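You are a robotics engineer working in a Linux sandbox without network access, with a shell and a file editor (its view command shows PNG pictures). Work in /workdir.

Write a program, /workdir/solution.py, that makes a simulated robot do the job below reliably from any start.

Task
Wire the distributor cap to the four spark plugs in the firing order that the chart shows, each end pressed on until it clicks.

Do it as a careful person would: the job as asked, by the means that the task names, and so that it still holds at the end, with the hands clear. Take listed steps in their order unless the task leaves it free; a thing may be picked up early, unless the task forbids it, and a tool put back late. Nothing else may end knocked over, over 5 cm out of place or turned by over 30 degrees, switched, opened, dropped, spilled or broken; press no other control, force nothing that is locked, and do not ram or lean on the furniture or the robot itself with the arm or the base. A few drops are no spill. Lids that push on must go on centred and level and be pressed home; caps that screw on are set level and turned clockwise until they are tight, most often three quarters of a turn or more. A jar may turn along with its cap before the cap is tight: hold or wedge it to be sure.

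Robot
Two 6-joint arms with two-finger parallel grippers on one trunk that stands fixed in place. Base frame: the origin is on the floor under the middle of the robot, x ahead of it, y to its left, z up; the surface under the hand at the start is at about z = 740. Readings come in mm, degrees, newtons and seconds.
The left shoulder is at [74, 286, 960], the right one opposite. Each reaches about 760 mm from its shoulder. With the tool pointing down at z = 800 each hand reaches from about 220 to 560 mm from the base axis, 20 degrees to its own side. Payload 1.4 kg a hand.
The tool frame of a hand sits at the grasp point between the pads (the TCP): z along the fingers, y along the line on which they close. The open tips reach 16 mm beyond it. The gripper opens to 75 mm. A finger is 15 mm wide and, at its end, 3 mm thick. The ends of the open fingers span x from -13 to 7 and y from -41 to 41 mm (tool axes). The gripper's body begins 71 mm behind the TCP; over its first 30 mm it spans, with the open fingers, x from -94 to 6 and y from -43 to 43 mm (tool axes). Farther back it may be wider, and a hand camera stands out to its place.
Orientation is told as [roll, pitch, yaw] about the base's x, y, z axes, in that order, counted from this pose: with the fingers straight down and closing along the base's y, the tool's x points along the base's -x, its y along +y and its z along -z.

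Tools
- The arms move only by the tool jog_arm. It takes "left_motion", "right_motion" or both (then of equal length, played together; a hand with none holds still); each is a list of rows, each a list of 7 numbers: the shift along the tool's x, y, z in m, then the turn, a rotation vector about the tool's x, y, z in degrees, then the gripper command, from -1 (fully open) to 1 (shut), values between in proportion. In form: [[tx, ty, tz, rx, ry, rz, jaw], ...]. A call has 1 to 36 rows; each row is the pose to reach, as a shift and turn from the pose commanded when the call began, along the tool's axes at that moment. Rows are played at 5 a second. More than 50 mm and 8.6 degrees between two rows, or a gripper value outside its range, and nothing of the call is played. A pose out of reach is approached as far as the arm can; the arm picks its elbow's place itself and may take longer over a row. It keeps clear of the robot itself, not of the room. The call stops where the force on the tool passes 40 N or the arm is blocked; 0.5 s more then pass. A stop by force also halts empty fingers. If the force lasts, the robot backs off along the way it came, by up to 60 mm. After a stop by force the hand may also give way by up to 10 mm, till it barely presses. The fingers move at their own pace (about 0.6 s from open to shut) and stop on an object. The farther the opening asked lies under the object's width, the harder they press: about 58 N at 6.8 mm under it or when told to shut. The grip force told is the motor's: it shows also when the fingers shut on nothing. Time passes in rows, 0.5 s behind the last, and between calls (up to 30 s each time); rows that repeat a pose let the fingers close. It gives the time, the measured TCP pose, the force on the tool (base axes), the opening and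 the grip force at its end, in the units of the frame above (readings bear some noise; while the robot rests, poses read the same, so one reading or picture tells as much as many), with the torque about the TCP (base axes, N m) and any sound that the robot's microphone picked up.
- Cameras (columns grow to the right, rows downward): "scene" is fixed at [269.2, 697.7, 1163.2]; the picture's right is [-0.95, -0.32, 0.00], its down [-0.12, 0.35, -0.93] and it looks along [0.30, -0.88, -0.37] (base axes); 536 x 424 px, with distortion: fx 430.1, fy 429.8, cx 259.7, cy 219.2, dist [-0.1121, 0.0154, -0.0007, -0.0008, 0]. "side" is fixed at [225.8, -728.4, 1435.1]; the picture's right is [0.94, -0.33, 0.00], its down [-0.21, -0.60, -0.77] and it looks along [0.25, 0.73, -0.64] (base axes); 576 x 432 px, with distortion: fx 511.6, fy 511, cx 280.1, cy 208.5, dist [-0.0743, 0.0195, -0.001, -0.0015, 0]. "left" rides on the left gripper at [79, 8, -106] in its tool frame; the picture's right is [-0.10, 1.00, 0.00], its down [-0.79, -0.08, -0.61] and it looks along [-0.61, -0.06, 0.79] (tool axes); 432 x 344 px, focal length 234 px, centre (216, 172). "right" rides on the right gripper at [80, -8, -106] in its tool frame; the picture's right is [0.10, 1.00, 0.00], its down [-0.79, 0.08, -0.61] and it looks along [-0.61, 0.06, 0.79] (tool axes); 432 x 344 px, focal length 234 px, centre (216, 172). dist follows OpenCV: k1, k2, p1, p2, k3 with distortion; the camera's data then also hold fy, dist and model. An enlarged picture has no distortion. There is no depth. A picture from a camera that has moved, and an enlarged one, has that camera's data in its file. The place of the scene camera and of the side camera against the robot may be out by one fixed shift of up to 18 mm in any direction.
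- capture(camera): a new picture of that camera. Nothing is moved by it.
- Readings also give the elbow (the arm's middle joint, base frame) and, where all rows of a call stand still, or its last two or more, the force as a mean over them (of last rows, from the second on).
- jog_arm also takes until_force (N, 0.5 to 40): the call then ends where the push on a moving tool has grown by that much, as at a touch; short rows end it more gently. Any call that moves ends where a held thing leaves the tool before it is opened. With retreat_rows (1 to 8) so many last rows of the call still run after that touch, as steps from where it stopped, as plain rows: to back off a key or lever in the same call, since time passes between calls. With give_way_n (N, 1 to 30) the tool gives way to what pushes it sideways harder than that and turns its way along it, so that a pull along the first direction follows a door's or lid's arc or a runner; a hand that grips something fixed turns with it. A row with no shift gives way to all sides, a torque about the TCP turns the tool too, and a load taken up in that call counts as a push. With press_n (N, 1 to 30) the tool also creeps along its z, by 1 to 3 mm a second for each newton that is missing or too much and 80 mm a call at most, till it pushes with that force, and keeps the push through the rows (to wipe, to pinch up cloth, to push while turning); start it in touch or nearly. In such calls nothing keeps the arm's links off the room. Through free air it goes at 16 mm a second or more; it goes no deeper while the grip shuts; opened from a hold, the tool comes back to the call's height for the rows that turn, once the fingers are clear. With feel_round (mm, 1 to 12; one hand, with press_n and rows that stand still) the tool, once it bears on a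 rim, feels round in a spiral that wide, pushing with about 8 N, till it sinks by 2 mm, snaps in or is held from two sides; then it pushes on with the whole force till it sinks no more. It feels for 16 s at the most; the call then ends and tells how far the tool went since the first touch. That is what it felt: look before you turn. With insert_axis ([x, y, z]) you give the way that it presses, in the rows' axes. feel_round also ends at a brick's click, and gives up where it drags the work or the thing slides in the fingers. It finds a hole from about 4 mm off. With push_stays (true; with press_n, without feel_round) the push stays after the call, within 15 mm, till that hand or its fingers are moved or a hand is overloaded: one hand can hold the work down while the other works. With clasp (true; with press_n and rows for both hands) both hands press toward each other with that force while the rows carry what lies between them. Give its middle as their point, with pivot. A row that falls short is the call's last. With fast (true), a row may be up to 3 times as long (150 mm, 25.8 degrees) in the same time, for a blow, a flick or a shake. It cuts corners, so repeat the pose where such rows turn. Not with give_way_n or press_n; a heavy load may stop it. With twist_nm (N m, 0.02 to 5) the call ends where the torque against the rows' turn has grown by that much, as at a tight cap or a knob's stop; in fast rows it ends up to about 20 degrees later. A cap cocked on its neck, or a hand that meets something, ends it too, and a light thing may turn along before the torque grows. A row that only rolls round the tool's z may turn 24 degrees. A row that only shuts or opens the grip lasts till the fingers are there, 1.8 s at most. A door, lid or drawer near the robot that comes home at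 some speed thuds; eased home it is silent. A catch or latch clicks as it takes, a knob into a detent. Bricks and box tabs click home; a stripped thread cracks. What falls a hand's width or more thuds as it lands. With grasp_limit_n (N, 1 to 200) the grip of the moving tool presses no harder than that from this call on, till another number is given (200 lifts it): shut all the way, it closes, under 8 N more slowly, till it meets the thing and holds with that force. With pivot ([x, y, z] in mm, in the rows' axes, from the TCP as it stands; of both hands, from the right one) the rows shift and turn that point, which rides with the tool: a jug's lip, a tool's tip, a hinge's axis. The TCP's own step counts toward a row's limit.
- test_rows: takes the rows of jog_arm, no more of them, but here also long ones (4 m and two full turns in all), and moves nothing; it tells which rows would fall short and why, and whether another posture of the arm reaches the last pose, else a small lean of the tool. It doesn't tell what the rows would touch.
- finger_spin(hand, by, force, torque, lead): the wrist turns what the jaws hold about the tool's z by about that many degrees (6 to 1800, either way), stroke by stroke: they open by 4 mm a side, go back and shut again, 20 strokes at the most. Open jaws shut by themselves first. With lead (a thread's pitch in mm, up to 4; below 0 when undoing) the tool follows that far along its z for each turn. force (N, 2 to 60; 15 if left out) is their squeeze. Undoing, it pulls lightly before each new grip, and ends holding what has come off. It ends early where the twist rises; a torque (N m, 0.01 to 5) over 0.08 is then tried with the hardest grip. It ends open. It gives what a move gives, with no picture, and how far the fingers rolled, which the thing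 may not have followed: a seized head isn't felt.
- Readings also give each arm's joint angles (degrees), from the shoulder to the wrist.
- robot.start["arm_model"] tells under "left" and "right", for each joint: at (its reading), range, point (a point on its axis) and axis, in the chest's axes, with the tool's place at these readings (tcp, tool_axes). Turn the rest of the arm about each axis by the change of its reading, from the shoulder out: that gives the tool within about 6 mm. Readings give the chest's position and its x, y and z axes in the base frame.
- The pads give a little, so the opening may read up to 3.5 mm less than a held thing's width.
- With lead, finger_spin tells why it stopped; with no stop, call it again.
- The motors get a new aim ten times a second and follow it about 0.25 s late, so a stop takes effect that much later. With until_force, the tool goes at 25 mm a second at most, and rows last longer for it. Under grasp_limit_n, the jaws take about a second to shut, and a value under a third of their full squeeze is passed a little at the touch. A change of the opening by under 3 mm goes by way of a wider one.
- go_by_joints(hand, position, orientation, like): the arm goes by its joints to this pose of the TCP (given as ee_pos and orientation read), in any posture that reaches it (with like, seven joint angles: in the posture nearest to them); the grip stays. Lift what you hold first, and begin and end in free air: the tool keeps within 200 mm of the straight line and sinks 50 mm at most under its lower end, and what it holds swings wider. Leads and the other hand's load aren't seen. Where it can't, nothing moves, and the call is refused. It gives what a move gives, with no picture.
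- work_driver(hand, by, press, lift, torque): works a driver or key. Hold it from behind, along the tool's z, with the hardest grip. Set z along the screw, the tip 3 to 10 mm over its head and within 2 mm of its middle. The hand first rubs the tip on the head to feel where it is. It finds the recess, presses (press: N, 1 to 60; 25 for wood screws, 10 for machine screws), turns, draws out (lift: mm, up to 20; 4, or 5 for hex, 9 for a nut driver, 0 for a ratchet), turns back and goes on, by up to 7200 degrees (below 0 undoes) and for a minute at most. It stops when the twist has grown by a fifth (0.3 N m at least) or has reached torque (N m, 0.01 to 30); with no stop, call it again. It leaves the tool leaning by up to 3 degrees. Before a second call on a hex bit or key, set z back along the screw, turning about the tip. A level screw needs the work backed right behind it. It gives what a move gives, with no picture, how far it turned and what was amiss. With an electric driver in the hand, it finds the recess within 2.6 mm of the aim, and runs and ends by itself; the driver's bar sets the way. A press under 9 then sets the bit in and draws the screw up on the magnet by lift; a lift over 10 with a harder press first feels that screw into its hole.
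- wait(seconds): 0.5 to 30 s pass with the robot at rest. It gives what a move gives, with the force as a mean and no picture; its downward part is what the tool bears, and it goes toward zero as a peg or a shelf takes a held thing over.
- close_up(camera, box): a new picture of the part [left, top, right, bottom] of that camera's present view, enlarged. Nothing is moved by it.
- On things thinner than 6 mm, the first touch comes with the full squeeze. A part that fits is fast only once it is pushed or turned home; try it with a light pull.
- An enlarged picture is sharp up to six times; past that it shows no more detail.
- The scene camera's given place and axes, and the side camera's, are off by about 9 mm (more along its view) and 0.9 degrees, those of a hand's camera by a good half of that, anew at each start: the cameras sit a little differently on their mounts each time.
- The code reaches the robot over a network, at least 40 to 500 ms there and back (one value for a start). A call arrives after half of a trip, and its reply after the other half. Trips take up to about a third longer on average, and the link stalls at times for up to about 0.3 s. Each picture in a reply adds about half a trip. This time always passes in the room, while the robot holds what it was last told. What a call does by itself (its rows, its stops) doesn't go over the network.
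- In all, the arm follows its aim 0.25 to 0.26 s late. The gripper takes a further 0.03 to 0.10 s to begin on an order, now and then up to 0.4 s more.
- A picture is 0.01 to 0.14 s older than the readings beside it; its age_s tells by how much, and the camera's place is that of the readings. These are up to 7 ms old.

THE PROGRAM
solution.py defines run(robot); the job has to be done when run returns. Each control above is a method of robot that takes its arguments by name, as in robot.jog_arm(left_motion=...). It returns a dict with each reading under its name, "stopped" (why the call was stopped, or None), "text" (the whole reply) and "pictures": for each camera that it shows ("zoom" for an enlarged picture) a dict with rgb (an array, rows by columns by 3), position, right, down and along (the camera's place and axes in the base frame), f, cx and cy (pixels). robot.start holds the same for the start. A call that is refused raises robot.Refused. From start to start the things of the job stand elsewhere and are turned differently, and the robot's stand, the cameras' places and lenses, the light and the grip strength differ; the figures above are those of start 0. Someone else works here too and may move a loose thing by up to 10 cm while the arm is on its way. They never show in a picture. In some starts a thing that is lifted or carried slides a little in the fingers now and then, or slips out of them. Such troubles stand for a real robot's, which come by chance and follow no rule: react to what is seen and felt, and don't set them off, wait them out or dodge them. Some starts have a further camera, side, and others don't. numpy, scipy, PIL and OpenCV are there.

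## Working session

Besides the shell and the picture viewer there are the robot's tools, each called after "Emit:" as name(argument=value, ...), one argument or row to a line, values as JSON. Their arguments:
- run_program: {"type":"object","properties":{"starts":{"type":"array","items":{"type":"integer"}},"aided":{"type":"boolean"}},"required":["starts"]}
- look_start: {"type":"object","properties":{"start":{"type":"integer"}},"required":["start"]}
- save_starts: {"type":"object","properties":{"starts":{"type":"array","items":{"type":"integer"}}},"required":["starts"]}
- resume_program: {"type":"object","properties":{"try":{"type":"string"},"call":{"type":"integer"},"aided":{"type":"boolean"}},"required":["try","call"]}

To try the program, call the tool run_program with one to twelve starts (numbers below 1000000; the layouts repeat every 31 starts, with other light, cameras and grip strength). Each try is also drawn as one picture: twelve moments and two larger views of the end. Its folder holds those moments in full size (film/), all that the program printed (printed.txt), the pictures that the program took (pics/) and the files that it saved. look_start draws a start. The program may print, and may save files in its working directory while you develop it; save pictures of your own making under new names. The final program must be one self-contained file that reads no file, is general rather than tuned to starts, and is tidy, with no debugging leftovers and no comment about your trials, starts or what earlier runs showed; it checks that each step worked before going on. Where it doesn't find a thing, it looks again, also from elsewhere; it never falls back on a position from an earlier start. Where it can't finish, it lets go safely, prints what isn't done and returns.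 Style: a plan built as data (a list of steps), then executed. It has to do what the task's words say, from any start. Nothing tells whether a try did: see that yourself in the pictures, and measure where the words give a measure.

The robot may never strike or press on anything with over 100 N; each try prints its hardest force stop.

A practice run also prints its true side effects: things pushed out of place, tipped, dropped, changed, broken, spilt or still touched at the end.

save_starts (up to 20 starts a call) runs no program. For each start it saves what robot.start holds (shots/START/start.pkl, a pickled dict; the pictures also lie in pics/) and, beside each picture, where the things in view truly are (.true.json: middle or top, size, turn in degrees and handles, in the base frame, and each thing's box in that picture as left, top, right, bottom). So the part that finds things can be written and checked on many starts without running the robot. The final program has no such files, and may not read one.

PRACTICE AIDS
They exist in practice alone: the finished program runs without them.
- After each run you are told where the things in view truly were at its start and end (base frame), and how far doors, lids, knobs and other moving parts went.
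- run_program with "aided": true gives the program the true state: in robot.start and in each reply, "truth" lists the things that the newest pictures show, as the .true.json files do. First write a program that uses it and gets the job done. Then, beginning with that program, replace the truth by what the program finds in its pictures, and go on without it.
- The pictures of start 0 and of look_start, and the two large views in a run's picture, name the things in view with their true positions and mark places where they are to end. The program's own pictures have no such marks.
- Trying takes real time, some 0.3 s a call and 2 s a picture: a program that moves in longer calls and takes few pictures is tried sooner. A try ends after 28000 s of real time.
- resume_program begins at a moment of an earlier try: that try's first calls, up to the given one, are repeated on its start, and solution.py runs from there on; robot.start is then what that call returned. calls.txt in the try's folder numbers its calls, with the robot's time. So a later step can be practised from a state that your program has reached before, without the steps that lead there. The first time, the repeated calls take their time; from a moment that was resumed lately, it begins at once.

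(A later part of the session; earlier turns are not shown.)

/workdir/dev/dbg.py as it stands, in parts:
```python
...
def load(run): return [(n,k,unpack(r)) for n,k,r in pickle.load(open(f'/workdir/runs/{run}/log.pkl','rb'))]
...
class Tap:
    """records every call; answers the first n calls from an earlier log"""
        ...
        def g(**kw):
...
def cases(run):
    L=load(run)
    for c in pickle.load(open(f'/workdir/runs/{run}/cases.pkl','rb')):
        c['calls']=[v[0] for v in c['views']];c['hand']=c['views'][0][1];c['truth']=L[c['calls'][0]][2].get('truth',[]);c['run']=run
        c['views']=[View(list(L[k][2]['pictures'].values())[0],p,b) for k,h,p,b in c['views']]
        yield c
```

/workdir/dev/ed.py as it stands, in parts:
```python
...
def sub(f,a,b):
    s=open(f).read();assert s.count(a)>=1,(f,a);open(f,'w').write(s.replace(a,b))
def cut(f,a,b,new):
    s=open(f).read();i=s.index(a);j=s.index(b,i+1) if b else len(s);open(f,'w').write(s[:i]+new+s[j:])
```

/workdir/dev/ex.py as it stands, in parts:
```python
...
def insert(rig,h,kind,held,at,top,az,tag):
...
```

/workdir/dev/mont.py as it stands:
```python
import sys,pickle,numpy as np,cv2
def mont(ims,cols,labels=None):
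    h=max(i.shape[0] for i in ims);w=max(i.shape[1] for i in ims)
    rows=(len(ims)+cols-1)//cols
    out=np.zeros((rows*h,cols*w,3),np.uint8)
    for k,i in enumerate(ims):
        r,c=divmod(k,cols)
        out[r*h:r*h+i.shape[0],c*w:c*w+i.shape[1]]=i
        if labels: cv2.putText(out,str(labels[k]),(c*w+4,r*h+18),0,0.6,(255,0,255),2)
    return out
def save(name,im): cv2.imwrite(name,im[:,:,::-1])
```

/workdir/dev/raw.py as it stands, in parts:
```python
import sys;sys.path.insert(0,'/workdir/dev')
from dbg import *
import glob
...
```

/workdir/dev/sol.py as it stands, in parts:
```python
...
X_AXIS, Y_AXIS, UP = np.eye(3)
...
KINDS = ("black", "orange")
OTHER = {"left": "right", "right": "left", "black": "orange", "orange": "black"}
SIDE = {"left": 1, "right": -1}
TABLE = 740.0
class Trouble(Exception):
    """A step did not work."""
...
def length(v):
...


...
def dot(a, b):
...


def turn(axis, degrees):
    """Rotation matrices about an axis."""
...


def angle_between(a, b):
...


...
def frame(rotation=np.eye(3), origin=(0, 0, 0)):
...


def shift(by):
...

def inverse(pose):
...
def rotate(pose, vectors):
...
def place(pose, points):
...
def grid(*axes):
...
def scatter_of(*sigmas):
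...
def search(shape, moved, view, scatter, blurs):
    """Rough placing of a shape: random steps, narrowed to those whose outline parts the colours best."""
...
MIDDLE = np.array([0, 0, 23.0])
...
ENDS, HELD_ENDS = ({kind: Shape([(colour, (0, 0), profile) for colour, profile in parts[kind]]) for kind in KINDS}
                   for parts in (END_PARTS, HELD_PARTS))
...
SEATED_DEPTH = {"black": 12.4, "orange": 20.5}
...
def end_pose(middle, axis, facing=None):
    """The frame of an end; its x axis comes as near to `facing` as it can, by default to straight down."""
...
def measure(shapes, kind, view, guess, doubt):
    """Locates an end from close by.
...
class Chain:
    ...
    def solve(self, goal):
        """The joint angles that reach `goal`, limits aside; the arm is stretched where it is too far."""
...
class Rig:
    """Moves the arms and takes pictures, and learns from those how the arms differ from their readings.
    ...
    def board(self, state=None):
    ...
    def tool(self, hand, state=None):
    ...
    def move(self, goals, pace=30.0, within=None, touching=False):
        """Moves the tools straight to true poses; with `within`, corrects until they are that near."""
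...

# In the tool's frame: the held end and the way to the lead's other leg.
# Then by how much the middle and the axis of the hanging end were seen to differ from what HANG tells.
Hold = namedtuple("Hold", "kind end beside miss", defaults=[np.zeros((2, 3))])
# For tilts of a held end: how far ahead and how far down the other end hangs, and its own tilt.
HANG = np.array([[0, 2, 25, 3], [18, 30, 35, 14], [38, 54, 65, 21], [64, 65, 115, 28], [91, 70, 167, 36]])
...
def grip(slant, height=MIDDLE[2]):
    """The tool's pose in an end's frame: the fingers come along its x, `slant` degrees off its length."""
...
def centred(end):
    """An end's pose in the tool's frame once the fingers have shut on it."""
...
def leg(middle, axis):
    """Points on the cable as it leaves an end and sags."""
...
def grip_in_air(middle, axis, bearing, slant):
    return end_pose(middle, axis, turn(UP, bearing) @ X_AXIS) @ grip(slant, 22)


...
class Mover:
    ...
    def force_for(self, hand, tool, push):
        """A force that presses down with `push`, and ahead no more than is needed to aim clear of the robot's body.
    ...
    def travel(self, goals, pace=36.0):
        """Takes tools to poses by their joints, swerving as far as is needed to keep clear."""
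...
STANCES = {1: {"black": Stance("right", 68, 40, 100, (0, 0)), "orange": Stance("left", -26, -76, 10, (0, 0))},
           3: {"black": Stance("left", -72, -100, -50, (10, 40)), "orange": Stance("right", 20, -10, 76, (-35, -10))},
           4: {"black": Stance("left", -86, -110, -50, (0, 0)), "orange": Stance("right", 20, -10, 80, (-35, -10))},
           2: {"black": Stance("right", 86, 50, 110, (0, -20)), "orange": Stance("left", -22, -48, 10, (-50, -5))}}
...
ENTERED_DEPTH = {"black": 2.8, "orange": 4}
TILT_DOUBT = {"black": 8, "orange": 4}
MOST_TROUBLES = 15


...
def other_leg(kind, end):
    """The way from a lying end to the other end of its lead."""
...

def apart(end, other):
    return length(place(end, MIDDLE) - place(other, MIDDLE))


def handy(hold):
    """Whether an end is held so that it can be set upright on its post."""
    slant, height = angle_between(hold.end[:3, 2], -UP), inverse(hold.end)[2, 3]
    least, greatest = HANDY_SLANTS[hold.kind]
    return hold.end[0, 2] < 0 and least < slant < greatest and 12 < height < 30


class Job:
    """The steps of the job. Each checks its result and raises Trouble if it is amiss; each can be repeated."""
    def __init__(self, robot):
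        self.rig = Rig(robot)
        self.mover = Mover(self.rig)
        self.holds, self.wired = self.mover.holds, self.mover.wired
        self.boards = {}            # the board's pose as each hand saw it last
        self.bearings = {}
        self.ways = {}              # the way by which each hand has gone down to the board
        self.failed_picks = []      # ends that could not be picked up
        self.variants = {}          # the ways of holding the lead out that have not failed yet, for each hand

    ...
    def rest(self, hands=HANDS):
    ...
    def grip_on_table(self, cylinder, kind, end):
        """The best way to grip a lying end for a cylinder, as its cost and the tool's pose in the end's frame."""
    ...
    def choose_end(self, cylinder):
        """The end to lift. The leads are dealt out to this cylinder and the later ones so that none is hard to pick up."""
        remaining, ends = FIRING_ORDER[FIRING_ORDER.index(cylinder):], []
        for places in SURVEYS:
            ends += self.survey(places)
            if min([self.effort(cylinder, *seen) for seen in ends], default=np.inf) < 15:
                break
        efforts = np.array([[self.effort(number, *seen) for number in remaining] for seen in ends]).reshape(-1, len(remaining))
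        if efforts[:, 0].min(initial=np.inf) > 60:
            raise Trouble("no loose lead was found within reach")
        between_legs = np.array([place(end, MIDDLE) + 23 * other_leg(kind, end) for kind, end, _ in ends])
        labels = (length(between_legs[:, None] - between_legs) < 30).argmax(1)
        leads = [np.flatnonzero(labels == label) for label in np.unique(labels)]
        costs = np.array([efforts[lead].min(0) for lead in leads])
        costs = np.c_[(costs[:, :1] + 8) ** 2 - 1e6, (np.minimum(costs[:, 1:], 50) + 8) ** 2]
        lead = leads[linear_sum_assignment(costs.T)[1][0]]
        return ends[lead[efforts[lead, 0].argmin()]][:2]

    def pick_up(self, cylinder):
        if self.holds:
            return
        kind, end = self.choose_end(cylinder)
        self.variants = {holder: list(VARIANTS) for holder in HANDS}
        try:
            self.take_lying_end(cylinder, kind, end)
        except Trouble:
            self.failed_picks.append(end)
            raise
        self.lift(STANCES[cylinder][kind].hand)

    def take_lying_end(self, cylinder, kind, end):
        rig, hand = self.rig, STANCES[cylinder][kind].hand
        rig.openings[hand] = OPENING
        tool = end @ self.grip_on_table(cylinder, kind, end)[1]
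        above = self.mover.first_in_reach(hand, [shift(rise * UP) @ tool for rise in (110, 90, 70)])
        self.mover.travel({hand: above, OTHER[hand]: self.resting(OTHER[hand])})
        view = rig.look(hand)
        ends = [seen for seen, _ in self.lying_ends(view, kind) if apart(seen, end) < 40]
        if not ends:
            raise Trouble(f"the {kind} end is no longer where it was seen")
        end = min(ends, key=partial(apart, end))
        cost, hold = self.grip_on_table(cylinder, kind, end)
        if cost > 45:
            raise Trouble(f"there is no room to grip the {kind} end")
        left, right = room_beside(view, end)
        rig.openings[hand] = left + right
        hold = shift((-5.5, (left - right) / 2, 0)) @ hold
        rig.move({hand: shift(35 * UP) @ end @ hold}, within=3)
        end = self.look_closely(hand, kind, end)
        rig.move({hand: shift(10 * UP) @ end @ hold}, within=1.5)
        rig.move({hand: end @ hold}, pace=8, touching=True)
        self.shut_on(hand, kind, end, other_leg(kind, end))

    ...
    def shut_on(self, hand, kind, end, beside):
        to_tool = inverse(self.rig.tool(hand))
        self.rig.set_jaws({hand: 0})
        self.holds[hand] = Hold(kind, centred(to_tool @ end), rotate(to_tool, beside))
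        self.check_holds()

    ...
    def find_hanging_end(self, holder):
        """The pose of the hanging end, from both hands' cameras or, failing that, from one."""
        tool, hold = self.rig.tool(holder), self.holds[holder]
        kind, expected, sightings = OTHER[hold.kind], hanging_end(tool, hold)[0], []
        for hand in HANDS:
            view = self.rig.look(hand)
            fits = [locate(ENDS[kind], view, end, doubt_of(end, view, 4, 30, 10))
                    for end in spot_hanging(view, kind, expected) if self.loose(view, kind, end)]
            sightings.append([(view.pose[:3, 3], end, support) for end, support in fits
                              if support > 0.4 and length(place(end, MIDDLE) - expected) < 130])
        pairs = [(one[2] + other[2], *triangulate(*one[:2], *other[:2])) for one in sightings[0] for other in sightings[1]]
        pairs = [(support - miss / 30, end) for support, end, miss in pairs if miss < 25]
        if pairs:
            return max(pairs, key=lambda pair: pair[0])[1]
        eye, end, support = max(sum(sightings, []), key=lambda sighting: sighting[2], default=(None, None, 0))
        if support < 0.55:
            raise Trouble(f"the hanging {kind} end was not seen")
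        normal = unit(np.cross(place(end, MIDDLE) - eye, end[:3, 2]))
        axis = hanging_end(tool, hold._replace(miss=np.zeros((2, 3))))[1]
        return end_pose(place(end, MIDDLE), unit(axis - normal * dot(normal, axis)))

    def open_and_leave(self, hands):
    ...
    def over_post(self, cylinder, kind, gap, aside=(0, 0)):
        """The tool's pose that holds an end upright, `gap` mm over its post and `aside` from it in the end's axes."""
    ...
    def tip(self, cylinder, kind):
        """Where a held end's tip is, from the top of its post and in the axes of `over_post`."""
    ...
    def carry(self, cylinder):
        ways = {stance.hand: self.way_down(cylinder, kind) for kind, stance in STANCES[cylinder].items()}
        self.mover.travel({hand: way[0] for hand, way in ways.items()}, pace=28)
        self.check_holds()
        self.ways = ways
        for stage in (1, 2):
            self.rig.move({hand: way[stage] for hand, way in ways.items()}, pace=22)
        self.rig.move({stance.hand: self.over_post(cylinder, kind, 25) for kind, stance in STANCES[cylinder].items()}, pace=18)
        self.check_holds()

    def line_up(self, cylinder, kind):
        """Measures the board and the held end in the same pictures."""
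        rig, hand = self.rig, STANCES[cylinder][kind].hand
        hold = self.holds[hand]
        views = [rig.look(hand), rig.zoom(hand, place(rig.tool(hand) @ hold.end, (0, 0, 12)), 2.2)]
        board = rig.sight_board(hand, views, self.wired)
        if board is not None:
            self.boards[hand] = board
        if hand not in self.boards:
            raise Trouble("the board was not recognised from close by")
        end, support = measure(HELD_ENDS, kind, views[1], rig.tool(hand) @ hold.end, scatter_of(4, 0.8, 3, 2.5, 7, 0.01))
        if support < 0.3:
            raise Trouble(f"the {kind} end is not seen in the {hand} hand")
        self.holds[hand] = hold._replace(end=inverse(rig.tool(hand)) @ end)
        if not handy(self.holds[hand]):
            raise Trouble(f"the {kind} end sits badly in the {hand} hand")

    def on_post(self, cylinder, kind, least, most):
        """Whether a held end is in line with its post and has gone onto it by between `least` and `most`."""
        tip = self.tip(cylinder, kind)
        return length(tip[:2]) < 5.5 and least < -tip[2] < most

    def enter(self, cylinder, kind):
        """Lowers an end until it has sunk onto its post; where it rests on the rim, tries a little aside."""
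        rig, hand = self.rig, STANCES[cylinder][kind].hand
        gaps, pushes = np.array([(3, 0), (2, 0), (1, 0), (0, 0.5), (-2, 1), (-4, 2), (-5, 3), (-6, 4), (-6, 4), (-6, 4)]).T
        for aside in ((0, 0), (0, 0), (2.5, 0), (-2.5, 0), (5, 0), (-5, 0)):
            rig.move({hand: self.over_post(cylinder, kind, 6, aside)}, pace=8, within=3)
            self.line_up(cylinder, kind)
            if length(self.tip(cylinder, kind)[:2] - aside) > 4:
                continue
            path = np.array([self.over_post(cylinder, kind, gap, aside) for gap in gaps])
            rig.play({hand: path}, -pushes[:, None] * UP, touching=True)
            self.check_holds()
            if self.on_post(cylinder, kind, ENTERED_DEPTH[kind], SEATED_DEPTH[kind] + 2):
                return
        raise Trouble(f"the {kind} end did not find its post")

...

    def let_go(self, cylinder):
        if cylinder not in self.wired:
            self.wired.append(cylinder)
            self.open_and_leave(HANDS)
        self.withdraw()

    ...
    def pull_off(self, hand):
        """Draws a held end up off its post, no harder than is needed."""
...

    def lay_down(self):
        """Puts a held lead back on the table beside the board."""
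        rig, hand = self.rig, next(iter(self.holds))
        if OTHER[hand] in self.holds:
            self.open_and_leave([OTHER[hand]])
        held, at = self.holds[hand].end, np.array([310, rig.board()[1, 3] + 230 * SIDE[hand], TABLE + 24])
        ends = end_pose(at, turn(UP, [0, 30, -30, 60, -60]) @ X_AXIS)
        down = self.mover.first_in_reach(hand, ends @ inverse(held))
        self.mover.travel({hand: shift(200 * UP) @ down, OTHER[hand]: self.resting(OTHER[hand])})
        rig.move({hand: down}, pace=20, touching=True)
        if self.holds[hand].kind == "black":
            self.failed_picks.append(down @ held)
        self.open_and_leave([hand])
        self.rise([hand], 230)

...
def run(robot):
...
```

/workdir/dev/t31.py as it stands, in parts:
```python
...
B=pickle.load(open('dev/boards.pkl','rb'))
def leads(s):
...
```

```bash
cd /workdir && export OMP_NUM_THREADS=1 && mkdir -p /tmp/w && cd /tmp/w && cat > /tmp/a.py <<'EOF'
import sys;sys.path.insert(0,'/workdir/dev')
from dbg import *
rob=Tap(None,'025_start84',81)
op=Rig.play
def play(rig,paths,*a,**k):
    if len(rob.log)>=80:
        for h,p in paths.items():print(len(rob.log),h,rig.chains[h].limits.T.round());print(np.c_[rig.chains[h].solve(p),p[:,:3,3]].round())
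    return op(rig,paths,*a,**k)
Rig.play=play
og=Job.choose_end
def ce(job,c):
    r=og(job,c);cost,g=job.grip_on_table(c,*r);print(c,r[0],cost,angle_between(g[:3,2],-UP),g[1,1],g[2,3]);return r
Job.choose_end=ce
oe=Job.effort
def ef(job,c,k,e,s):
    r=oe(job,c,k,e,s)
    if not job.wired and c==1:print('  eff',k,place(inverse(job.rig.board())@e,MIDDLE).round(),round(s,2),round(r,1))
    return r
Job.effort=ef
try:run(rob)
except StopIteration:pass
EOF
time python3 /tmp/a.py 2>&1 | tail -130
```

```text
  eff black [-232.  190.    8.] 0.91 17.5
  eff black [-155.  319.    8.] 0.88 99.7
  eff orange [-207.  149.    9.] 1.0 0.0
  eff orange [-154.  270.    7.] 1.0 0.0
  eff orange [-233.  -79.    9.] 0.84 18.4
  eff black [-230.  -33.    7.] 0.87 21.1
  eff black [-203. -256.    7.] 0.9 3.0
  eff orange [-234.  -82.    7.] 1.0 18.0
  eff orange [-186. -301.    7.] 1.0 577.9
  eff black [-156.  320.    8.] 0.92 103.5
  eff orange [-157.  272.    8.] 0.68 0.3
  eff black [-232.  190.    8.] 0.91 17.5
  eff black [-155.  319.    8.] 0.88 99.7
  eff orange [-207.  149.    9.] 1.0 0.0
  eff orange [-154.  270.    7.] 1.0 0.0
  eff orange [-233.  -79.    9.] 0.84 18.4
  eff black [-230.  -33.    7.] 0.87 21.1
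  eff black [-203. -256.    7.] 0.9 3.0
  eff orange [-234.  -82.    7.] 1.0 18.0
  eff orange [-186. -301.    7.] 1.0 577.9
  eff black [-156.  320.    8.] 0.92 103.5
  eff orange [-157.  272.    8.] 0.68 0.3
1 orange 0.0 61.999999999999986 1.0 23.0
3 orange 18.066666666666666 84.36305432616611 -0.9396926207859083 31.0
80 right [[-148.  -88.   29.  -88.    2. -118.]
 [ 173.  118.  175.   88.  178.  118.]]
[[   2.   21.   84.   77.   88.    6.  373. -277.  962.]
 [   5.   22.   88.   75.   85.   11.  363. -252.  942.]
 [   7.   23.   93.   72.   82.   17.  350. -228.  923.]
 [  10.   24.   97.   70.   80.   23.  334. -205.  905.]
 [  13.   25.  101.   67.   77.   29.  315. -183.  888.]
 [  15.   26.  105.   65.   74.   35.  294. -163.  872.]
 [  18.   27.  110.   62.   71.   42.  270. -145.  858.]
 [  18.   27.  110.   62.   71.   42.  270. -145.  858.]]
80 left [[-148.  -88.   29.  -88.    2. -118.]
 [ 173.  118.  175.   88.  178.  118.]]
[[  17.   23.   74.   82.   89.   18.  374.  187.  991.]
 [  15.   20.   78.   82.   90.   15.  364.  208.  996.]
 [  12.   16.   82.   82.   90.   12.  353.  228. 1001.]
 [   9.   12.   85.   82.   90.    9.  339.  248. 1005.]
 [   6.    9.   89.   82.   90.    6.  325.  267. 1008.]
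 [   3.    5.   93.   82.   90.    3.  308.  284. 1009.]
 [   0.    1.   97.   82.   90.    0.  290.  300. 1010.]
 [   0.    1.   97.   82.   90.    0.  290.  300. 1010.]]
82 right [[-148.  -88.   29.  -88.    2. -118.]
 [ 173.  118.  175.   88.  178.  118.]]
[[  17.   26.  111.   62.   71.   47.  271. -145.  860.]
 [  16.   25.  113.   60.   70.   52.  271. -145.  858.]
 [  16.   24.  115.   58.   70.   58.  271. -145.  855.]
 [  15.   23.  117.   56.   70.   63.  272. -145.  853.]
 [  14.   21.  120.   55.   69.   69.  272. -145.  850.]
 [  14.   20.  122.   53.   69.   75.  272. -145.  848.]
 [  14.   19.  124.   51.   69.   81.  273. -145.  846.]
 [  14.   17.  126.   49.   69.   87.  273. -145.  843.]
 [  14.   16.  129.   47.   69.   93.  273. -145.  841.]
 [  14.   14.  131.   45.   69.   99.  274. -145.  838.]
 [  14.   13.  133.   43.   69.  106.  274. -145.  836.]
 [  15.   11.  135.   42.   70.  113.  274. -145.  834.]
 [  15.   10.  137.   40.   70.  120.  275. -145.  831.]
 [  16.    8.  138.   38.   71.  127.  275. -144.  829.]
 [  18.    7.  140.   37.   71.  135.  275. -144.  827.]
 [  19.    6.  141.   35.   72.  142.  276. -144.  824.]
 [  21.    5.  143.   34.   73.  150.  276. -144.  822.]
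 [  22.    4.  144.   33.   74.  158.  276. -144.  819.]
 [  24.    3.  144.   32.   75.  165.  277. -144.  817.]
 [  26.    3.  145.   31.   76.  173.  277. -144.  815.]
 [  28.    3.  145.   30.   77. -179.  277. -144.  812.]
 [  30.    3.  145.   30.   78. -171.  278. -144.  810.]
 [  32.    4.  145.   29.   79. -163.  278. -144.  807.]
 [  34.    5.  144.   29.   81. -156.  278. -144.  805.]
 [  35.    6.  143.   29.   82. -148.  279. -144.  803.]
 [  37.    7.  142.   30.   82. -141.  279. -144.  800.]
 [  38.    9.  141.   30.   83. -134.  279. -143.  798.]
 [  39.   10.  139.   31.   84. -127.  279. -143.  795.]
 [  40.   12.  138.   31.   84. -120.  280. -143.  793.]
 [  41.   14.  136.   32.   85. -114.  280. -143.  791.]
 [  41.   14.  136.   32.   85. -114.  280. -143.  791.]]
real	0m22.746s
user	0m22.286s
sys	0m0.272s
```

```bash
cd /workdir && export OMP_NUM_THREADS=1 && python3 dev/raw.py 5 0.8 '025_start84:190-198,209-213,233-239'; python3 - <<'EOF'
import pickle
L=pickle.load(open('/workdir/runs/025_start84/log.pkl','rb'))
for k in (192,194,196,211,235,237):
    r=L[k][2];print(k,L[k][0],{a:len(b) for a,b in L[k][1].items()},r['right_ee_pos'],r['right_orientation'],r['right_joint angles'],r['left_ee_pos'],r['left_orientation'],r['stopped'],r['text'][:200].replace('\n',' '))
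EOF
```

```text
192 jog_arm {'right_motion': 8} [302.0, 136.3, 940.8] [26.0, -45.7, 21.3] [59.9, 17.6, 0.0, 106.7, 4.6, 93.4, 25.9] [315.3, 239.3, 1019.1] [-1.4, -19.0, -42.0] None time: 316.4 left_ee_pos: [315.3, 239.3, 1019.1] left_orientation: [-1.4, -19.0, -42.0] left_force: [1.5, 0.6, 0.2] left_torque: [0.02, 0.02, -0.01] left_width: 15.1 left_gripper_force: 52.7 left_joint
194 jog_arm {'right_motion': 4} [325.5, 166.1, 913.2] [20.5, -46.3, 24.7] [60.4, 28.1, 0.0, 97.0, 5.5, 96.5, 24.0] [315.1, 239.3, 1019.1] [-1.5, -19.0, -42.0] None time: 318.4 left_ee_pos: [315.1, 239.3, 1019.1] left_orientation: [-1.5, -19.0, -42.0] left_force: [-0.3, 0.8, 0.0] left_torque: [-0.01, -0.04, -0.01] left_width: 15.1 left_gripper_force: 53.2 left_jo
196 jog_arm {'right_motion': 5} [323.8, 210.3, 880.2] [11.0, -47.7, 31.2] [65.1, 40.2, 0.0, 84.2, 8.6, 104.3, 22.8] [313.2, 239.6, 1018.8] [-1.7, -18.6, -41.9] None time: 320.2 left_ee_pos: [313.2, 239.6, 1018.8] left_orientation: [-1.7, -18.6, -41.9] left_force: [0.9, 1.4, 1.1] left_torque: [-0.03, -0.06, -0.04] left_width: 15.1 left_gripper_force: 53.2 left_joi
211 jog_arm {'right_motion': 3} [255.8, 60.0, 934.7] [54.4, -63.1, 21.8] [48.7, 3.4, 0.0, 147.1, -42.9, 60.7, 13.6] [290.0, 175.9, 1038.9] [-4.0, -30.6, -80.5] None time: 350.2 left_ee_pos: [290.0, 175.9, 1038.9] left_orientation: [-4.0, -30.6, -80.5] left_force: [2.2, 0.4, 0.8] left_torque: [-0.03, 0.0, 0.01] left_width: 15.1 left_gripper_force: 53.1 left_joint 
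235 jog_arm {'right_motion': 9} [248.7, -24.4, 968.5] [42.9, -46.9, 22.8] [39.8, -19.2, 0.0, 142.2, 2.2, 60.4, 13.3] [276.8, 93.3, 1041.6] [-38.8, -25.9, -46.5] None time: 402.1 left_ee_pos: [276.8, 93.3, 1041.6] left_orientation: [-38.8, -25.9, -46.5] left_force: [-1.0, 0.5, -0.6] left_torque: [0.05, -0.03, -0.02] left_width: 15.1 left_gripper_force: 52.7 left_jo
237 jog_arm {'right_motion': 5} [246.1, 29.4, 948.9] [41.2, -46.4, 22.4] [50.0, -8.6, 0.0, 139.1, -7.2, 70.7, 19.8] [275.7, 93.6, 1041.7] [-38.9, -25.6, -46.5] None time: 404.2 left_ee_pos: [275.7, 93.6, 1041.7] left_orientation: [-38.9, -25.6, -46.5] left_force: [-1.3, 1.1, -0.6] left_torque: [-0.07, -0.07, 0.03] left_width: 15.1 left_gripper_force: 52.9 left_jo
```

View /workdir/view/a.png

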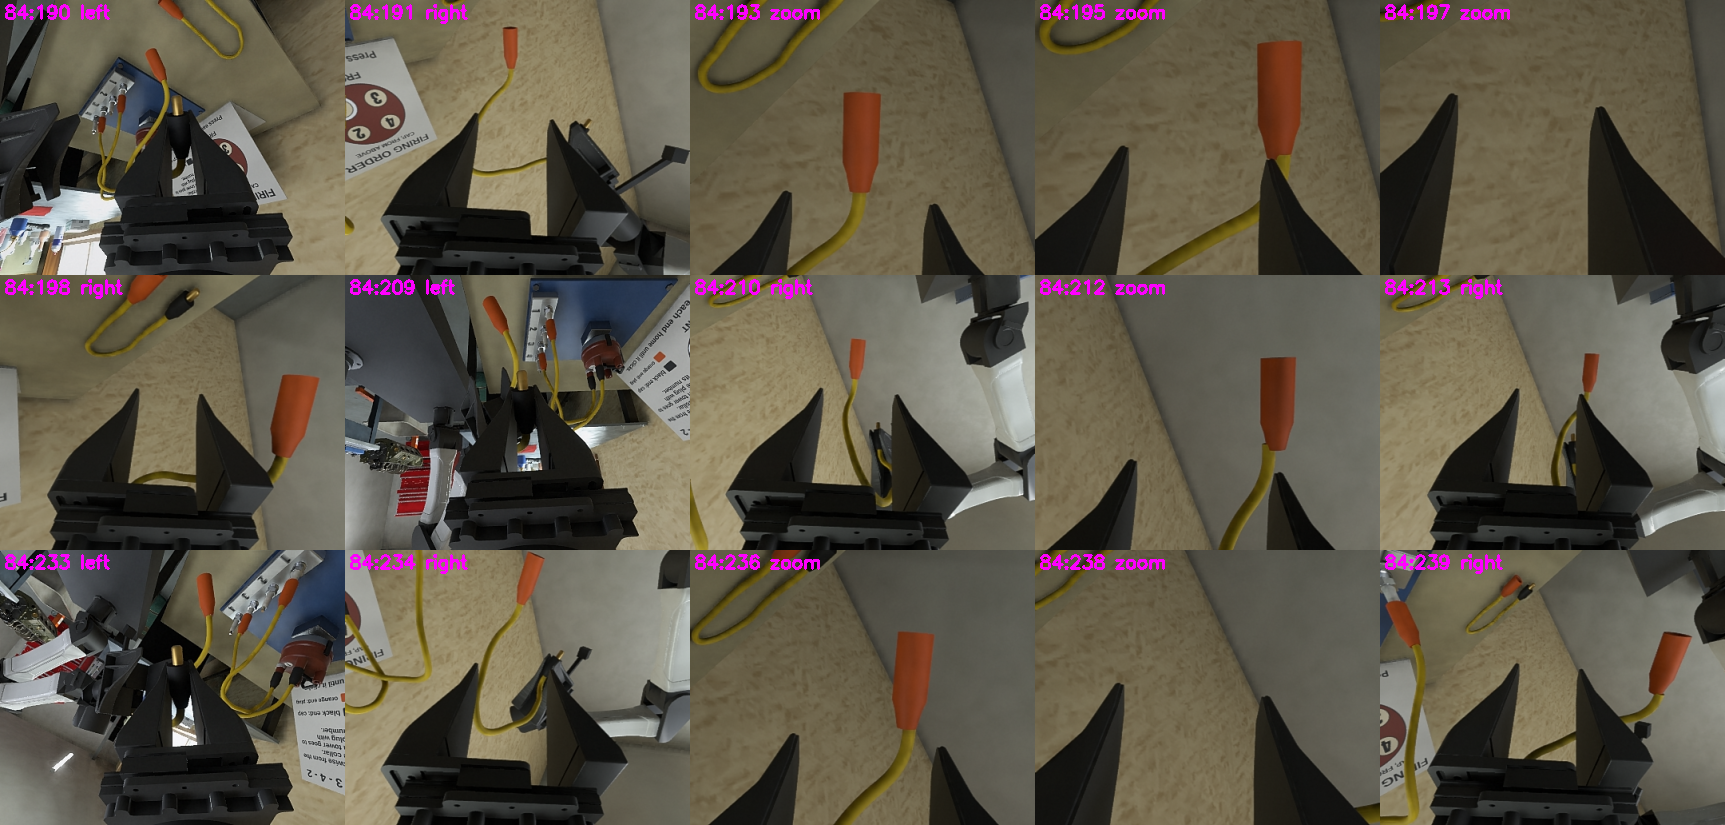

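```bash
cd /workdir && for r in runs/02[2345]_*; do n=$(grep -c "TROUBLE share" $r/notes.txt); [ $n -gt 0 ] && { echo "$r layout $(( ${r##*start} % 31 ))"; grep "TROUBLE share\|chose\| shut " $r/notes.txt | awk '/chose/{c=$3" "$4; s=""} /shut/{s=s" "$3"-"$4} /TROUBLE/{sub(/.*share/,""); print "    " c " |" s " |" $0}'; }; done; grep -l "laid down" runs/*/notes.txt
```

```text
runs/022_start12 layout 12
    right orange | right-orange left-black | (4,) the orange end is not seen well from close by
    right orange | right-orange left-black | (4,) the orange end is not seen well from close by
    right orange | right-orange left-black | (4,) the hanging orange end did not come between the fingers
    right orange | right-orange left-black | (4,) the orange end is not seen well from close by
    right orange | right-orange left-black | (4,) the orange end is not seen well from close by
    right orange | right-orange left-black | (4,) the hanging end could not be taken, so the lead was laid down
    left black | left-black | (4,) the orange end is not seen well from close by
    left black | left-black | (4,) the orange end is not seen well from close by
    left black | left-black | (4,) the arm would meet the other arm
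    left black | left-black | (4,) the orange end is not seen well from close by
    left black | left-black | (4,) the orange end is not seen well from close by
    left black | left-black | (4,) the hanging end could not be taken, so the lead was laid down
    left orange | left-orange | (2,) the hanging black end was not seen
    left orange | left-orange | (2,) there is no room to take the hanging end
    left orange | left-orange | (2,) the hanging black end was not seen
    left orange | left-orange right-black | (2,) the orange end is not seen well from close by
    left orange | left-orange right-black left-orange | (2,) the orange end is not seen well from close by
    left orange | left-orange right-black left-orange left-orange | (2,) the orange end is not seen well from close by
    left orange | left-orange right-black left-orange left-orange left-orange | (2,) the orange end is not seen well from close by
    left orange | left-orange right-black left-orange left-orange left-orange left-orange | (2,) the orange end is not seen well from close by
    left orange | left-orange right-black left-orange left-orange left-orange left-orange left-orange | (2,) the orange end is not seen well from close by
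    left orange | left-orange right-black left-orange left-orange left-orange left-orange left-orange left-orange | (2,) the orange end is not seen well from close by
    left orange | left-orange right-black left-orange left-orange left-orange left-orange left-orange left-orange left-orange | (2,) the orange end is not seen well from close by
runs/022_start15 layout 15
    right orange | right-orange | (3,) the arm would meet the robot's body
runs/022_start24 layout 24
    left black | left-black | (4,) the hanging orange end did not come between the fingers
runs/022_start25 layout 25
    right orange | right-orange | (4,) the black end is not seen well from close by
    left orange | left-orange right-black | (2,) the hanging orange end did not come between the fingers
    left orange | left-orange right-black | (2,) the hanging orange end did not come between the fingers
runs/023_start12 layout 12
    right orange | right-orange | (4,) the black end is not seen well from close by
    right orange | right-orange | (4,) the hanging black end was not seen
    right orange | right-orange left-black | (4,) the orange end is not seen well from close by
    right orange | right-orange left-black | (4,) the orange end is not seen well from close by
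runs/023_start13 layout 13
    right orange | right-orange left-black | (3,) the left hand does not hold the black end
    right orange | right-orange left-black | (3,) the hanging black end did not come between the fingers
runs/023_start23 layout 23
    right black | right-black | (2,) there is no room to take the hanging end
runs/023_start28 layout 28
    right orange | right-orange left-black right-orange | (4,) the right hand does not hold the orange end
    right orange | right-orange left-black right-orange | (4,) the hanging orange end did not come between the fingers
    right orange | right-orange left-black right-orange right-orange | (4,) the right hand does not hold the orange end
runs/024_start22 layout 22
    left orange | left-orange | (1,) the hanging black end was not seen
    left orange | left-orange | (1,) there is no room to take the hanging end
    left orange | left-orange right-black | (1,) the orange end is not seen well from close by
runs/024_start30 layout 30
    right orange | right-orange | (3,) the black end is not seen well from close by
    right orange | right-orange | (3,) the black end is not seen well from close by
runs/024_start44 layout 13
    right orange | right-orange left-black | (4,) the left hand does not hold the black end
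runs/024_start48 layout 17
    right orange | right-orange | (4,) the black end is not seen well from close by
    right orange | right-orange | (4,) the hanging black end did not come between the fingers
    right orange | right-orange | (4,) there is no room to take the hanging end
runs/025_start43 layout 12
    right orange | right-orange | (4,) the hanging black end was not seen
    right orange | right-orange | (4,) the hanging black end did not come between the fingers
    right orange | right-orange left-black | (4,) the orange end is not seen well from close by
    right orange | right-orange left-black | (4,) the orange end is not seen well from close by
runs/025_start56 layout 25
    left orange | left-orange right-black | (1,) the arm would meet the robot's body
    left orange | left-orange right-black | (1,) the hanging orange end did not come between the fingers
    left orange | left-orange right-black | (1,) the hanging orange end did not come between the fingers
runs/025_start78 layout 16
    left orange | left-orange right-black | (1,) there is no room to take the hanging end
runs/025_start79 layout 17
    right orange | right-orange | (3,) the black end is not seen well from close by
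    right orange | right-orange | (3,) the hanging black end did not come between the fingers
    right orange | right-orange | (3,) there is no room to take the hanging end
runs/025_start84 layout 22
    right orange | right-orange left-black | (4,) the orange end is not seen well from close by
    right orange | right-orange left-black | (4,) the orange end is not seen well from close by
    right orange | right-orange left-black | (4,) the arm would meet the other arm
    right orange | right-orange left-black | (4,) the orange end is not seen well from close by
runs/025_start91 layout 29
    right orange | right-orange | (4,) there is no room to take the hanging end
    right orange | right-orange | (4,) there is no room to take the hanging end
runs/022_start12/notes.txt
```

```bash
cd /workdir && export OMP_NUM_THREADS=1 && cat > dev/t44.py <<'EOF'
import sys;sys.path.insert(0,'/workdir/dev')
from t31 import *
import re
def nums(s):return np.array([float(x) for x in re.findall(r'-?\d+\.?\d*',s)])
for run in sorted(glob.glob('runs/0[12]*_start*/notes.txt'),key=lambda r:(int(r.split('start')[1].split('/')[0])%31,r)):
    s=int(run.split('start')[1].split('/')[0])%31
    if s not in(7,8,14,15,16,19,20,21,26,27):continue
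    b=B[s];o=np.array([min((451.5,501.5,551.5),key=lambda x:abs(x-b[0])),-65 if b[1]>-110 else -165]);L=leads(s);out=[]
    for l in open(run):
        m=re.search(r'chose (\w+) (\w+) (\[.*?\])',l)
        if m:
            p=nums(m[3])[:2]+o;d=[length(place(x[m[2]],MIDDLE)[:2]-p) for x in L];out.append(f'{np.argmin(d)}{m[2][0]}:{min(d):.0f}')
    if out:print(s,run.split('/')[1],*out)
EOF
python3 dev/t44.py
```

```text
7 017_start7 0o:4
7 020_start7 0o:4 0o:11 3o:5 2o:15 1o:3
7 022_start7 0o:3 3o:6 2o:21 1o:3
8 017_start8 1b:6 3b:2 2o:7
8 020_start8 0o:5 3o:5 2o:3 1o:1
8 022_start8 0o:6 3o:5 2o:10 1o:2
8 024_start39 1o:3 3o:5 2o:6 0o:1
8 025_start70 1o:2 3o:2 2o:11 0o:3
14 017_start14 1o:2 2o:5
15 020_start15 0o:4 2o:7 1b:3 1b:92 3b:5
15 022_start15 0o:3 2o:7 1b:3 3b:5
15 024_start46 0o:2 2o:5 1b:3 1b:5 3b:5
15 025_start77 0o:3 2o:5 1b:3 3b:4
16 024_start47 0o:6 3o:4 2o:1 0o:211
16 025_start78 0o:6
19 017_start19 2b:3 3o:5 1b:5 0o:15
21 016_start21 0o:6
21 017_start21 0o:2 3o:5
27 025_start58 0o:6 2o:171 2o:171 2o:5 2o:175 2o:174 2o:175 2o:175 3o:4
```

```bash
cd /workdir && export OMP_NUM_THREADS=1 && cat > dev/t45.py <<'EOF'
import sys;sys.path.insert(0,'/workdir/dev')
from dbg import *
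import glob,re
def nums(s):return np.array([float(x) for x in re.findall(r'-?\d+\.?\d*',s)])
N=0
for run in sorted(glob.glob('runs/02[1-5]_start*')):
    exp={}
    for l in open(run+'/notes.txt'):
        m=re.search(r'\[(\d+)\]   expect (\[.*?\])',l)
        if m:exp[int(m[1])+1]=exp[int(m[1])+2]=nums(m[2])
    C={}
    for c in pickle.load(open(run+'/cases.pkl','rb')):
        if c['who']=='find_hanging_end':C.setdefault(c['views'][0][0],[]).append(c)
    for k,cs in C.items():
        N+=1;cs=sorted([c for c in cs if c['support']>.5 and length(place(c['found'],MIDDLE)-exp[k])<130],key=lambda c:-c['support'])
        eye=cs and cs[0]['views'][0][2][:3,3]
        for c in cs[1:]:
            a=angle_between(place(c['found'],MIDDLE)-eye,place(cs[0]['found'],MIDDLE)-eye)
            if a>2:print(run,k,c['kind'],round(cs[0]['support'],2),round(c['support'],2),round(a),place(cs[0]['found'],MIDDLE),place(c['found'],MIDDLE),exp[k])
print(N)
EOF
python3 dev/t45.py; grep -n "find_hanging\|expect\|found" runs/025_start78/notes.txt | head -12 | cut -c1-200;  grep -n "find_hanging\|expect\|found" runs/024_start47/notes.txt | head -12 | cut -c1-200
```

```text
runs/022_start2 38 black 0.97 0.64 15 [413.  156.  923.2] [404.1 189.7 851.8] [410.5 157.6 923.3]
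runs/022_start25 40 black 1.0 0.71 19 [364.5 103.8 928.1] [292.9 104.  848.6] [361.4 104.7 925.4]
runs/022_start7 38 black 0.83 0.63 14 [312.7 150.4 928.5] [325.8 160.6 804.5] [317.8 146.9 920.4]
runs/023_start1 41 black 0.98 0.6 24 [361.5 148.9 925.4] [263.7 147.7 838.8] [358.6 151.6 925.8]
runs/023_start13 38 black 0.87 0.67 19 [369.4 147.1 914.9] [305.5 150.  835.9] [368.9 139.8 909.2]
runs/023_start13 180 black 1.0 0.53 20 [336.7  80.8 933.3] [292.9  73.2 816.9] [334.4  78.3 939.2]
runs/023_start18 38 black 0.89 0.68 19 [405.4 136.8 908.8] [461.8 193.3 842.4] [404.2 136.9 909.2]
runs/024_start22 53 black 0.84 0.59 9 [ 335.5  266.6 1041.6] [ 352.4  177.1 1025.8] [392.1 222.3 962.8]
runs/024_start48 199 black 0.76 0.52 26 [387.2  37.6 981. ] [437.5 127.9 818. ] [394.1  83.8 919.2]
runs/024_start59 41 black 0.94 0.67 23 [412.1 139.  924.3] [359.6 197.3 855.7] [411.4 143.3 926.5]
runs/025_start58 42 black 0.98 0.94 14 [394.6 177.4 874.4] [415.4 145.9 924.6] [417.5 135.6 928.8]
runs/025_start78 40 black 1.0 0.81 6 [371.2 177.6 902.1] [361.8 139.9 883. ] [363.4 156.4 930.5]
runs/025_start78 41 black 1.0 0.96 8 [367.4 179.6 909.5] [360.9 136.8 881.6] [363.4 156.4 930.5]
runs/025_start78 80 orange 0.71 0.71 22 [ 296.8 -152.7 1061.5] [ 300.9 -182.8  934.3] [289.8 -69.2 988.8]
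runs/025_start78 81 orange 0.82 0.77 23 [295.4 -97.1 902.1] [ 292.2 -127.1 1040.3] [289.8 -69.2 988.8]
runs/025_start78 85 orange 0.81 0.66 19 [ 295.1 -106.2  893.2] [ 290.3 -126.9 1020.2] [ 293.6 -122.9 1012.6]
runs/025_start84 251 orange 0.97 0.6 17 [313.2 225.1 821.7] [341.2 174.3 790.8] [315.  226.7 816.7]
711
30:[39]   expect [363.4 156.4 930.5] [0.22, -0.38, 0.9] true [('b', [365.0, 172.0, 909.0], 29), ('o', [301.0, 201.0, 1018.0], 54)]
31:[40]   locate find_hanging_end 1.0 step [ 1.8  1.3  5.  -0.2  4.5  0. ] at [371.2 177.6 902.1] axis [0.11, -0.48, 0.87]
32:[40]   locate find_hanging_end 0.81 step [ 1.2  8.2 -5.8  0.3 -4.6 -0. ] at [361.8 139.9 883. ] axis [-0.06, -0.01, 1.0]
33:[40]   locate find_hanging_end 0.17 step [-2.2  3.9 -5.1  0.2  2.   0. ] at [387.7 166.  962.9] axis [-0.31, -0.04, 0.95]
34:[40]   locate find_hanging_end 0.3 step [-5.2  5.8  0.8  1.1 -1.3 -0. ] at [329.7  24.4 933.5] axis [0.53, -0.23, 0.81]
35:[40]   locate find_hanging_end 0.16 step [-7.2 -0.6  5.1  1.3  5.4 -0. ] at [ 331.2  185.8 1030.3] axis [-0.3, -0.52, 0.8]
36:[41]   locate find_hanging_end 0.96 step [-15.5 -17.    4.    6.    0.8  -0. ] at [360.9 136.8 881.6] axis [0.01, -0.1, 0.99]
37:[41]   locate find_hanging_end 1.0 step [-4.   2.2  3.3 -4.9 -3.1  0. ] at [367.4 179.6 909.5] axis [0.12, -0.47, 0.87]
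38:[41]   locate find_hanging_end 0.05 step [-0.1  0.   0.1 -0.1 -0.2  0. ] at [ 245.7   88.3 1044.3] axis [-0.63, 0.18, 0.76]
39:[41]   locate find_hanging_end 0.12 step [-1.8 -2.9 -0.1  1.1  0.9 -0. ] at [364.7  56.5 951.4] axis [0.11, -0.12, 0.99]
44:[41]   found [368.2 182.3 909.3] [0.11, -0.48, 0.87]
69:[71]   expect [332.6  26.3 939.4] [0.24, 0.33, 0.91] true [('b', [361.0, -67.0, 1035.0], 76), ('b', [312.0, -42.0, 1022.0], 52), ('o', [295.0, -33.0, 1005.0], 34)]
30:[38]   expect [363.5 171.2 927.4] [0.21, -0.37, 0.9] true [('b', [367.0, 177.0, 926.0], 25), ('o', [303.0, 212.0, 1020.0], 55)]
31:[39]   locate find_hanging_end 0.9 step [-3.1  1.1  4.5  7.4 -1.4  0. ] at [371.3 181.6 922. ] axis [0.13, -0.42, 0.9]
32:[39]   locate find_hanging_end 0.23 step [-1.8  5.3 -4.   0.4  1.3  0. ] at [424.9 112.5 906.4] axis [-0.44, -0.02, 0.9]
33:[39]   locate find_hanging_end 0.28 step [ 0.7  2.4  0.  -0.   1.  -0. ] at [338.   14.8 963.6] axis [0.59, 0.3, 0.75]
34:[40]   locate find_hanging_end 0.88 step [ 3.7  5.   8.4  4.6 -5.4 -0. ] at [374.7 188.  914.5] axis [0.44, -0.03, 0.9]
35:[40]   locate find_hanging_end 0.24 step [ 1.7  4.9 -1.6  0.5 -2.7  0. ] at [ 362.   222.5 1042.5] axis [-0.27, 0.45, 0.85]
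37:[40]   found [373.2 178.5 918. ] [0.13, -0.43, 0.89]
108:[102]   expect [336.   85.3 941.2] [0.29, 0.3, 0.91] true [('b', [336.0, 84.0, 939.0], 27), ('o', [307.0, 20.0, 1022.0], 52)]
109:[103]   locate find_hanging_end 0.88 step [-0.9  8.2  0.7 -4.9 -0.1  0. ] at [335.4  92.9 938.2] axis [0.34, 0.31, 0.89]
110:[103]   locate find_hanging_end 0.05 step [-4.2  0.7 -2.3  0.4 -0.1 -0. ] at [294.3 114.9 888. ] axis [-0.47, 0.11, 0.87]
111:[103]   locate find_hanging_end 0.18 step [-48.3  12.8 -17.5  -3.1  -0.2  -0. ] at [267.8 162.3 895.6] axis [0.22, -0.34, 0.92]
112:[103]   locate find_hanging_end 0.26 step [ 0.1  1.8 -0.4 -0.6  1.2 -0. ] at [295.2 -16.2 887.7] axis [0.56, -0.11, 0.82]
```

```bash
cd /workdir && export OMP_NUM_THREADS=1 && cp -r dev/src dev/src_025 && cat > /tmp/e.py <<'EOF'
import sys;sys.path.insert(0,'/workdir/dev')
from ed import *
cut(P,"# In the tool's frame: the held end","# For tilts",'''# In the tool's frame: the held end as last seen, the same as it was gripped, and the way to the lead's other leg.
# Then by how much the middle and the axis of the hanging end were seen to differ from what HANG tells,
# and whether this grip has failed at the board.
Hold = namedtuple("Hold", "kind end gripped beside miss failed", defaults=[np.zeros((2, 3)), False])
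''')
sub(P,"grip(slant, 22)","grip(slant, 24)")
sub(F,'''TILT_DOUBT = {"black": 8, "orange": 4}
MOST_TROUBLES = 15
''','''# Where an end is tried, from where its post is seen. Pictures tell least about the distance along the fingers.
ASIDES = [(0, 0), (0, 0), (2.5, 0), (-2.5, 0), (0, 0), (5, 0), (-5, 0)]
TILT_DOUBT = {"black": 8, "orange": 4}
MOST_TROUBLES = 24
''')
sub(F,'''def apart(end, other):''','''def between_ends(kind, end):
    """The point midway between a lying end and the other end of its lead."""
    return place(end, MIDDLE) + 23 * other_leg(kind, end)


def covers(kind, end, other):
    """Whether the loop of a lying end's lead reaches over another end, whose lead would then lift it along."""
    away = place(other, MIDDLE) - between_ends(kind, end)
    return 50 < dot(away, end[:3, 2]) < 165 and abs(dot(away, other_leg(kind, end))) < 38


def apart(end, other):''')
sub(F,"return hold.end[0, 2] < 0 and least < slant < greatest and 12 < height < 30","return not hold.failed and hold.end[0, 2] < 0 and least < slant < greatest and 18 < height < 30")
sub(F,'''        self.bearings = {}
''','''        self.bearings = {}
        self.asides = {}            # the places by its post at which each held end has not been tried yet
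        self.others = []            # where the leads lie that were not chosen
''')
cut(F,'''        between_legs = np.array''','''    def pick_up''','''        centres = np.array([between_ends(kind, end) for kind, end, _ in ends])
        labels = (length(centres[:, None] - centres) < 30).argmax(1)
        leads = [np.flatnonzero(labels == label) for label in np.unique(labels)]
        costs = np.array([efforts[lead].min(0) for lead in leads])
        costs[:, 0] += [25 * any(covers(kind, end, ends[k][1]) for kind, end, _ in ends for k in lead) for lead in leads]
        costs = np.c_[(costs[:, :1] + 8) ** 2 - 1e6, (np.minimum(costs[:, 1:], 50) + 8) ** 2]
        lead = leads[linear_sum_assignment(costs.T)[1][0]]
        self.others = np.delete(centres, lead, 0)
        return ends[lead[efforts[lead, 0].argmin()]][:2]

''')
sub(F,'''        rig.move({hand: shift(35 * UP) @ end @ hold}, within=3)
''','''        self.mover.travel({hand: shift(60 * UP) @ end @ hold}, pace=30)
        rig.move({hand: shift(35 * UP) @ end @ hold}, within=3)
''')
sub(F,'''        self.holds[hand] = Hold(kind, centred(to_tool @ end), rotate(to_tool, beside))
''','''        held = centred(to_tool @ end)
        self.holds[hand] = Hold(kind, held, held, rotate(to_tool, beside))
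''')
sub(F,'''                              if support > 0.4 and length(place(end, MIDDLE) - expected) < 130])
''','''                              if support > 0.4 and length(place(end, MIDDLE) - expected) < 130])
            plain = [place(end, MIDDLE) - eye for eye, end, support in sightings[-1] if support > 0.78]
            if any(angle_between(plain[0], ray) > 4 for ray in plain):
                self.rest([OTHER[holder]])
                self.lay_down()
                raise Trouble("a second lead came along, so both were laid down")
''')
sub(F,'''        self.ways = ways
        for stage in (1, 2):''','''        self.ways, self.asides = ways, {kind: iter(ASIDES) for kind in KINDS}
        for stage in (1, 2):''')
cut(F,'''        end, support = measure(HELD_ENDS''','''    def on_post''','''        end, support = measure(HELD_ENDS, kind, views[1], rig.tool(hand) @ hold.gripped, scatter_of(2, 0.8, 3, 2.5, 5, 0.01))
        if support < 0.3:
            raise self.bad_grip(hand, "is not seen between the fingers")
        self.holds[hand] = hold._replace(end=inverse(rig.tool(hand)) @ end)
        if not handy(self.holds[hand]):
            raise self.bad_grip(hand, "sits badly between the fingers")

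    def bad_grip(self, hand, what):
        """The trouble with a held end, which will be taken anew."""
        self.holds[hand] = self.holds[hand]._replace(failed=True)
        return Trouble(f"the {self.holds[hand].kind} end {what}")

''')
sub(F,"for aside in ((0, 0), (0, 0), (2.5, 0), (-2.5, 0), (5, 0), (-5, 0)):","for aside in self.asides[kind]:")
cut(F,'''        raise Trouble(f"the {kind} end did not find its post")''','''    def let_go''','''        raise self.bad_grip(hand, "did not go home on its post")

    def press(self, cylinder, kind):
        """Presses an end home; one that does not click is drawn off and set on again."""
        while not (self.on_post(cylinder, kind, 1, SEATED_DEPTH[kind] + 2) and self.clicks(cylinder, kind)):
            self.pull_off(STANCES[cylinder][kind].hand)
            self.enter(cylinder, kind)

    def clicks(self, cylinder, kind):
        """Presses an end, rocking it if need be. Tells whether it was heard to snap, or is home and bears a light pull."""
        rig, hand, depth = self.rig, STANCES[cylinder][kind].hand, SEATED_DEPTH[kind]
        held, aside = self.holds[hand].end, self.tip(cylinder, kind)[:2]
        for push, lean in ((19, 0), (24, -7), (24, 7), (29, 0)):
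            home = self.over_post(cylinder, kind, -depth, aside) @ held @ frame(turn(Y_AXIS, lean)) @ inverse(held)
            forces = np.array([0.5, 1, 1, 1])[:, None] * self.mover.force_for(hand, home, push)[0]
            heard = rig.play({hand: np.array([home] * 4)}, forces, touching=True)
            heard += rig.play({hand: np.array([home] * 2)}, touching=True)
            if "snap" in heard:
                return True
        rig.play({hand: np.array([home] * 4)}, 4 * UP, touching=True)
        fast = self.on_post(cylinder, kind, depth - 2.5, depth + 2.5)
        rig.play({hand: np.array([rig.tool(hand)] * 2)}, touching=True)
        return fast

''')
cut(F,'''    def lay_down(self):''','''        down = self.mover''','''    def lay_down(self):
        """Puts a held lead back on the table beside the board, away from the other leads."""
        rig, hand = self.rig, next(iter(self.holds))
        if OTHER[hand] in self.holds:
            self.open_and_leave([OTHER[hand]])
        places = grid((310, 260, 370), rig.board()[1, 3] + SIDE[hand] * np.array([230, 190, 270]), (TABLE + 24,))
        places = sorted(places, key=lambda at: -length((at - self.others) * [0.5, 1, 0]).min(initial=90))
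        held, ends = self.holds[hand].end, [end_pose(at, turn(UP, yaw) @ X_AXIS) for at in places for yaw in (0, 30, -30, 60, -60)]
''')
sub(F,"self.others = []            #","self.others = grid((), (), ())      #")
sub(F,'''        if self.holds[hand].kind == "black":
            self.failed_picks.append(down @ held)
''','''        if self.holds[hand].kind == "black":
            self.failed_picks.append(down @ held)
''')
EOF
python3 /tmp/e.py && python3 dev/build.py && grep -n "self.others\|def lay_down" -A1 dev/src/f_job.py | head -30; python3 -c "
import sys;sys.path.insert(0,'dev')
from sol import *
print(grid((),(),()).shape)"
```

```text
71:        self.others = grid((), (), ())      # where the leads lie that were not chosen
72-        self.ways = {}              # the way by which each hand has gone down to the board
--
170:        self.others = np.delete(centres, lead, 0)
171-        return ends[lead[efforts[lead, 0].argmin()]][:2]
--
505:    def lay_down(self):
506-        """Puts a held lead back on the table beside the board, away from the other leads."""
--
511:        places = sorted(places, key=lambda at: -length((at - self.others) * [0.5, 1, 0]).min(initial=90))
512-        held, ends = self.holds[hand].end, [end_pose(at, turn(UP, yaw) @ X_AXIS) for at in places for yaw in (0, 30, -30, 60, -60)]
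(0, 3)
```

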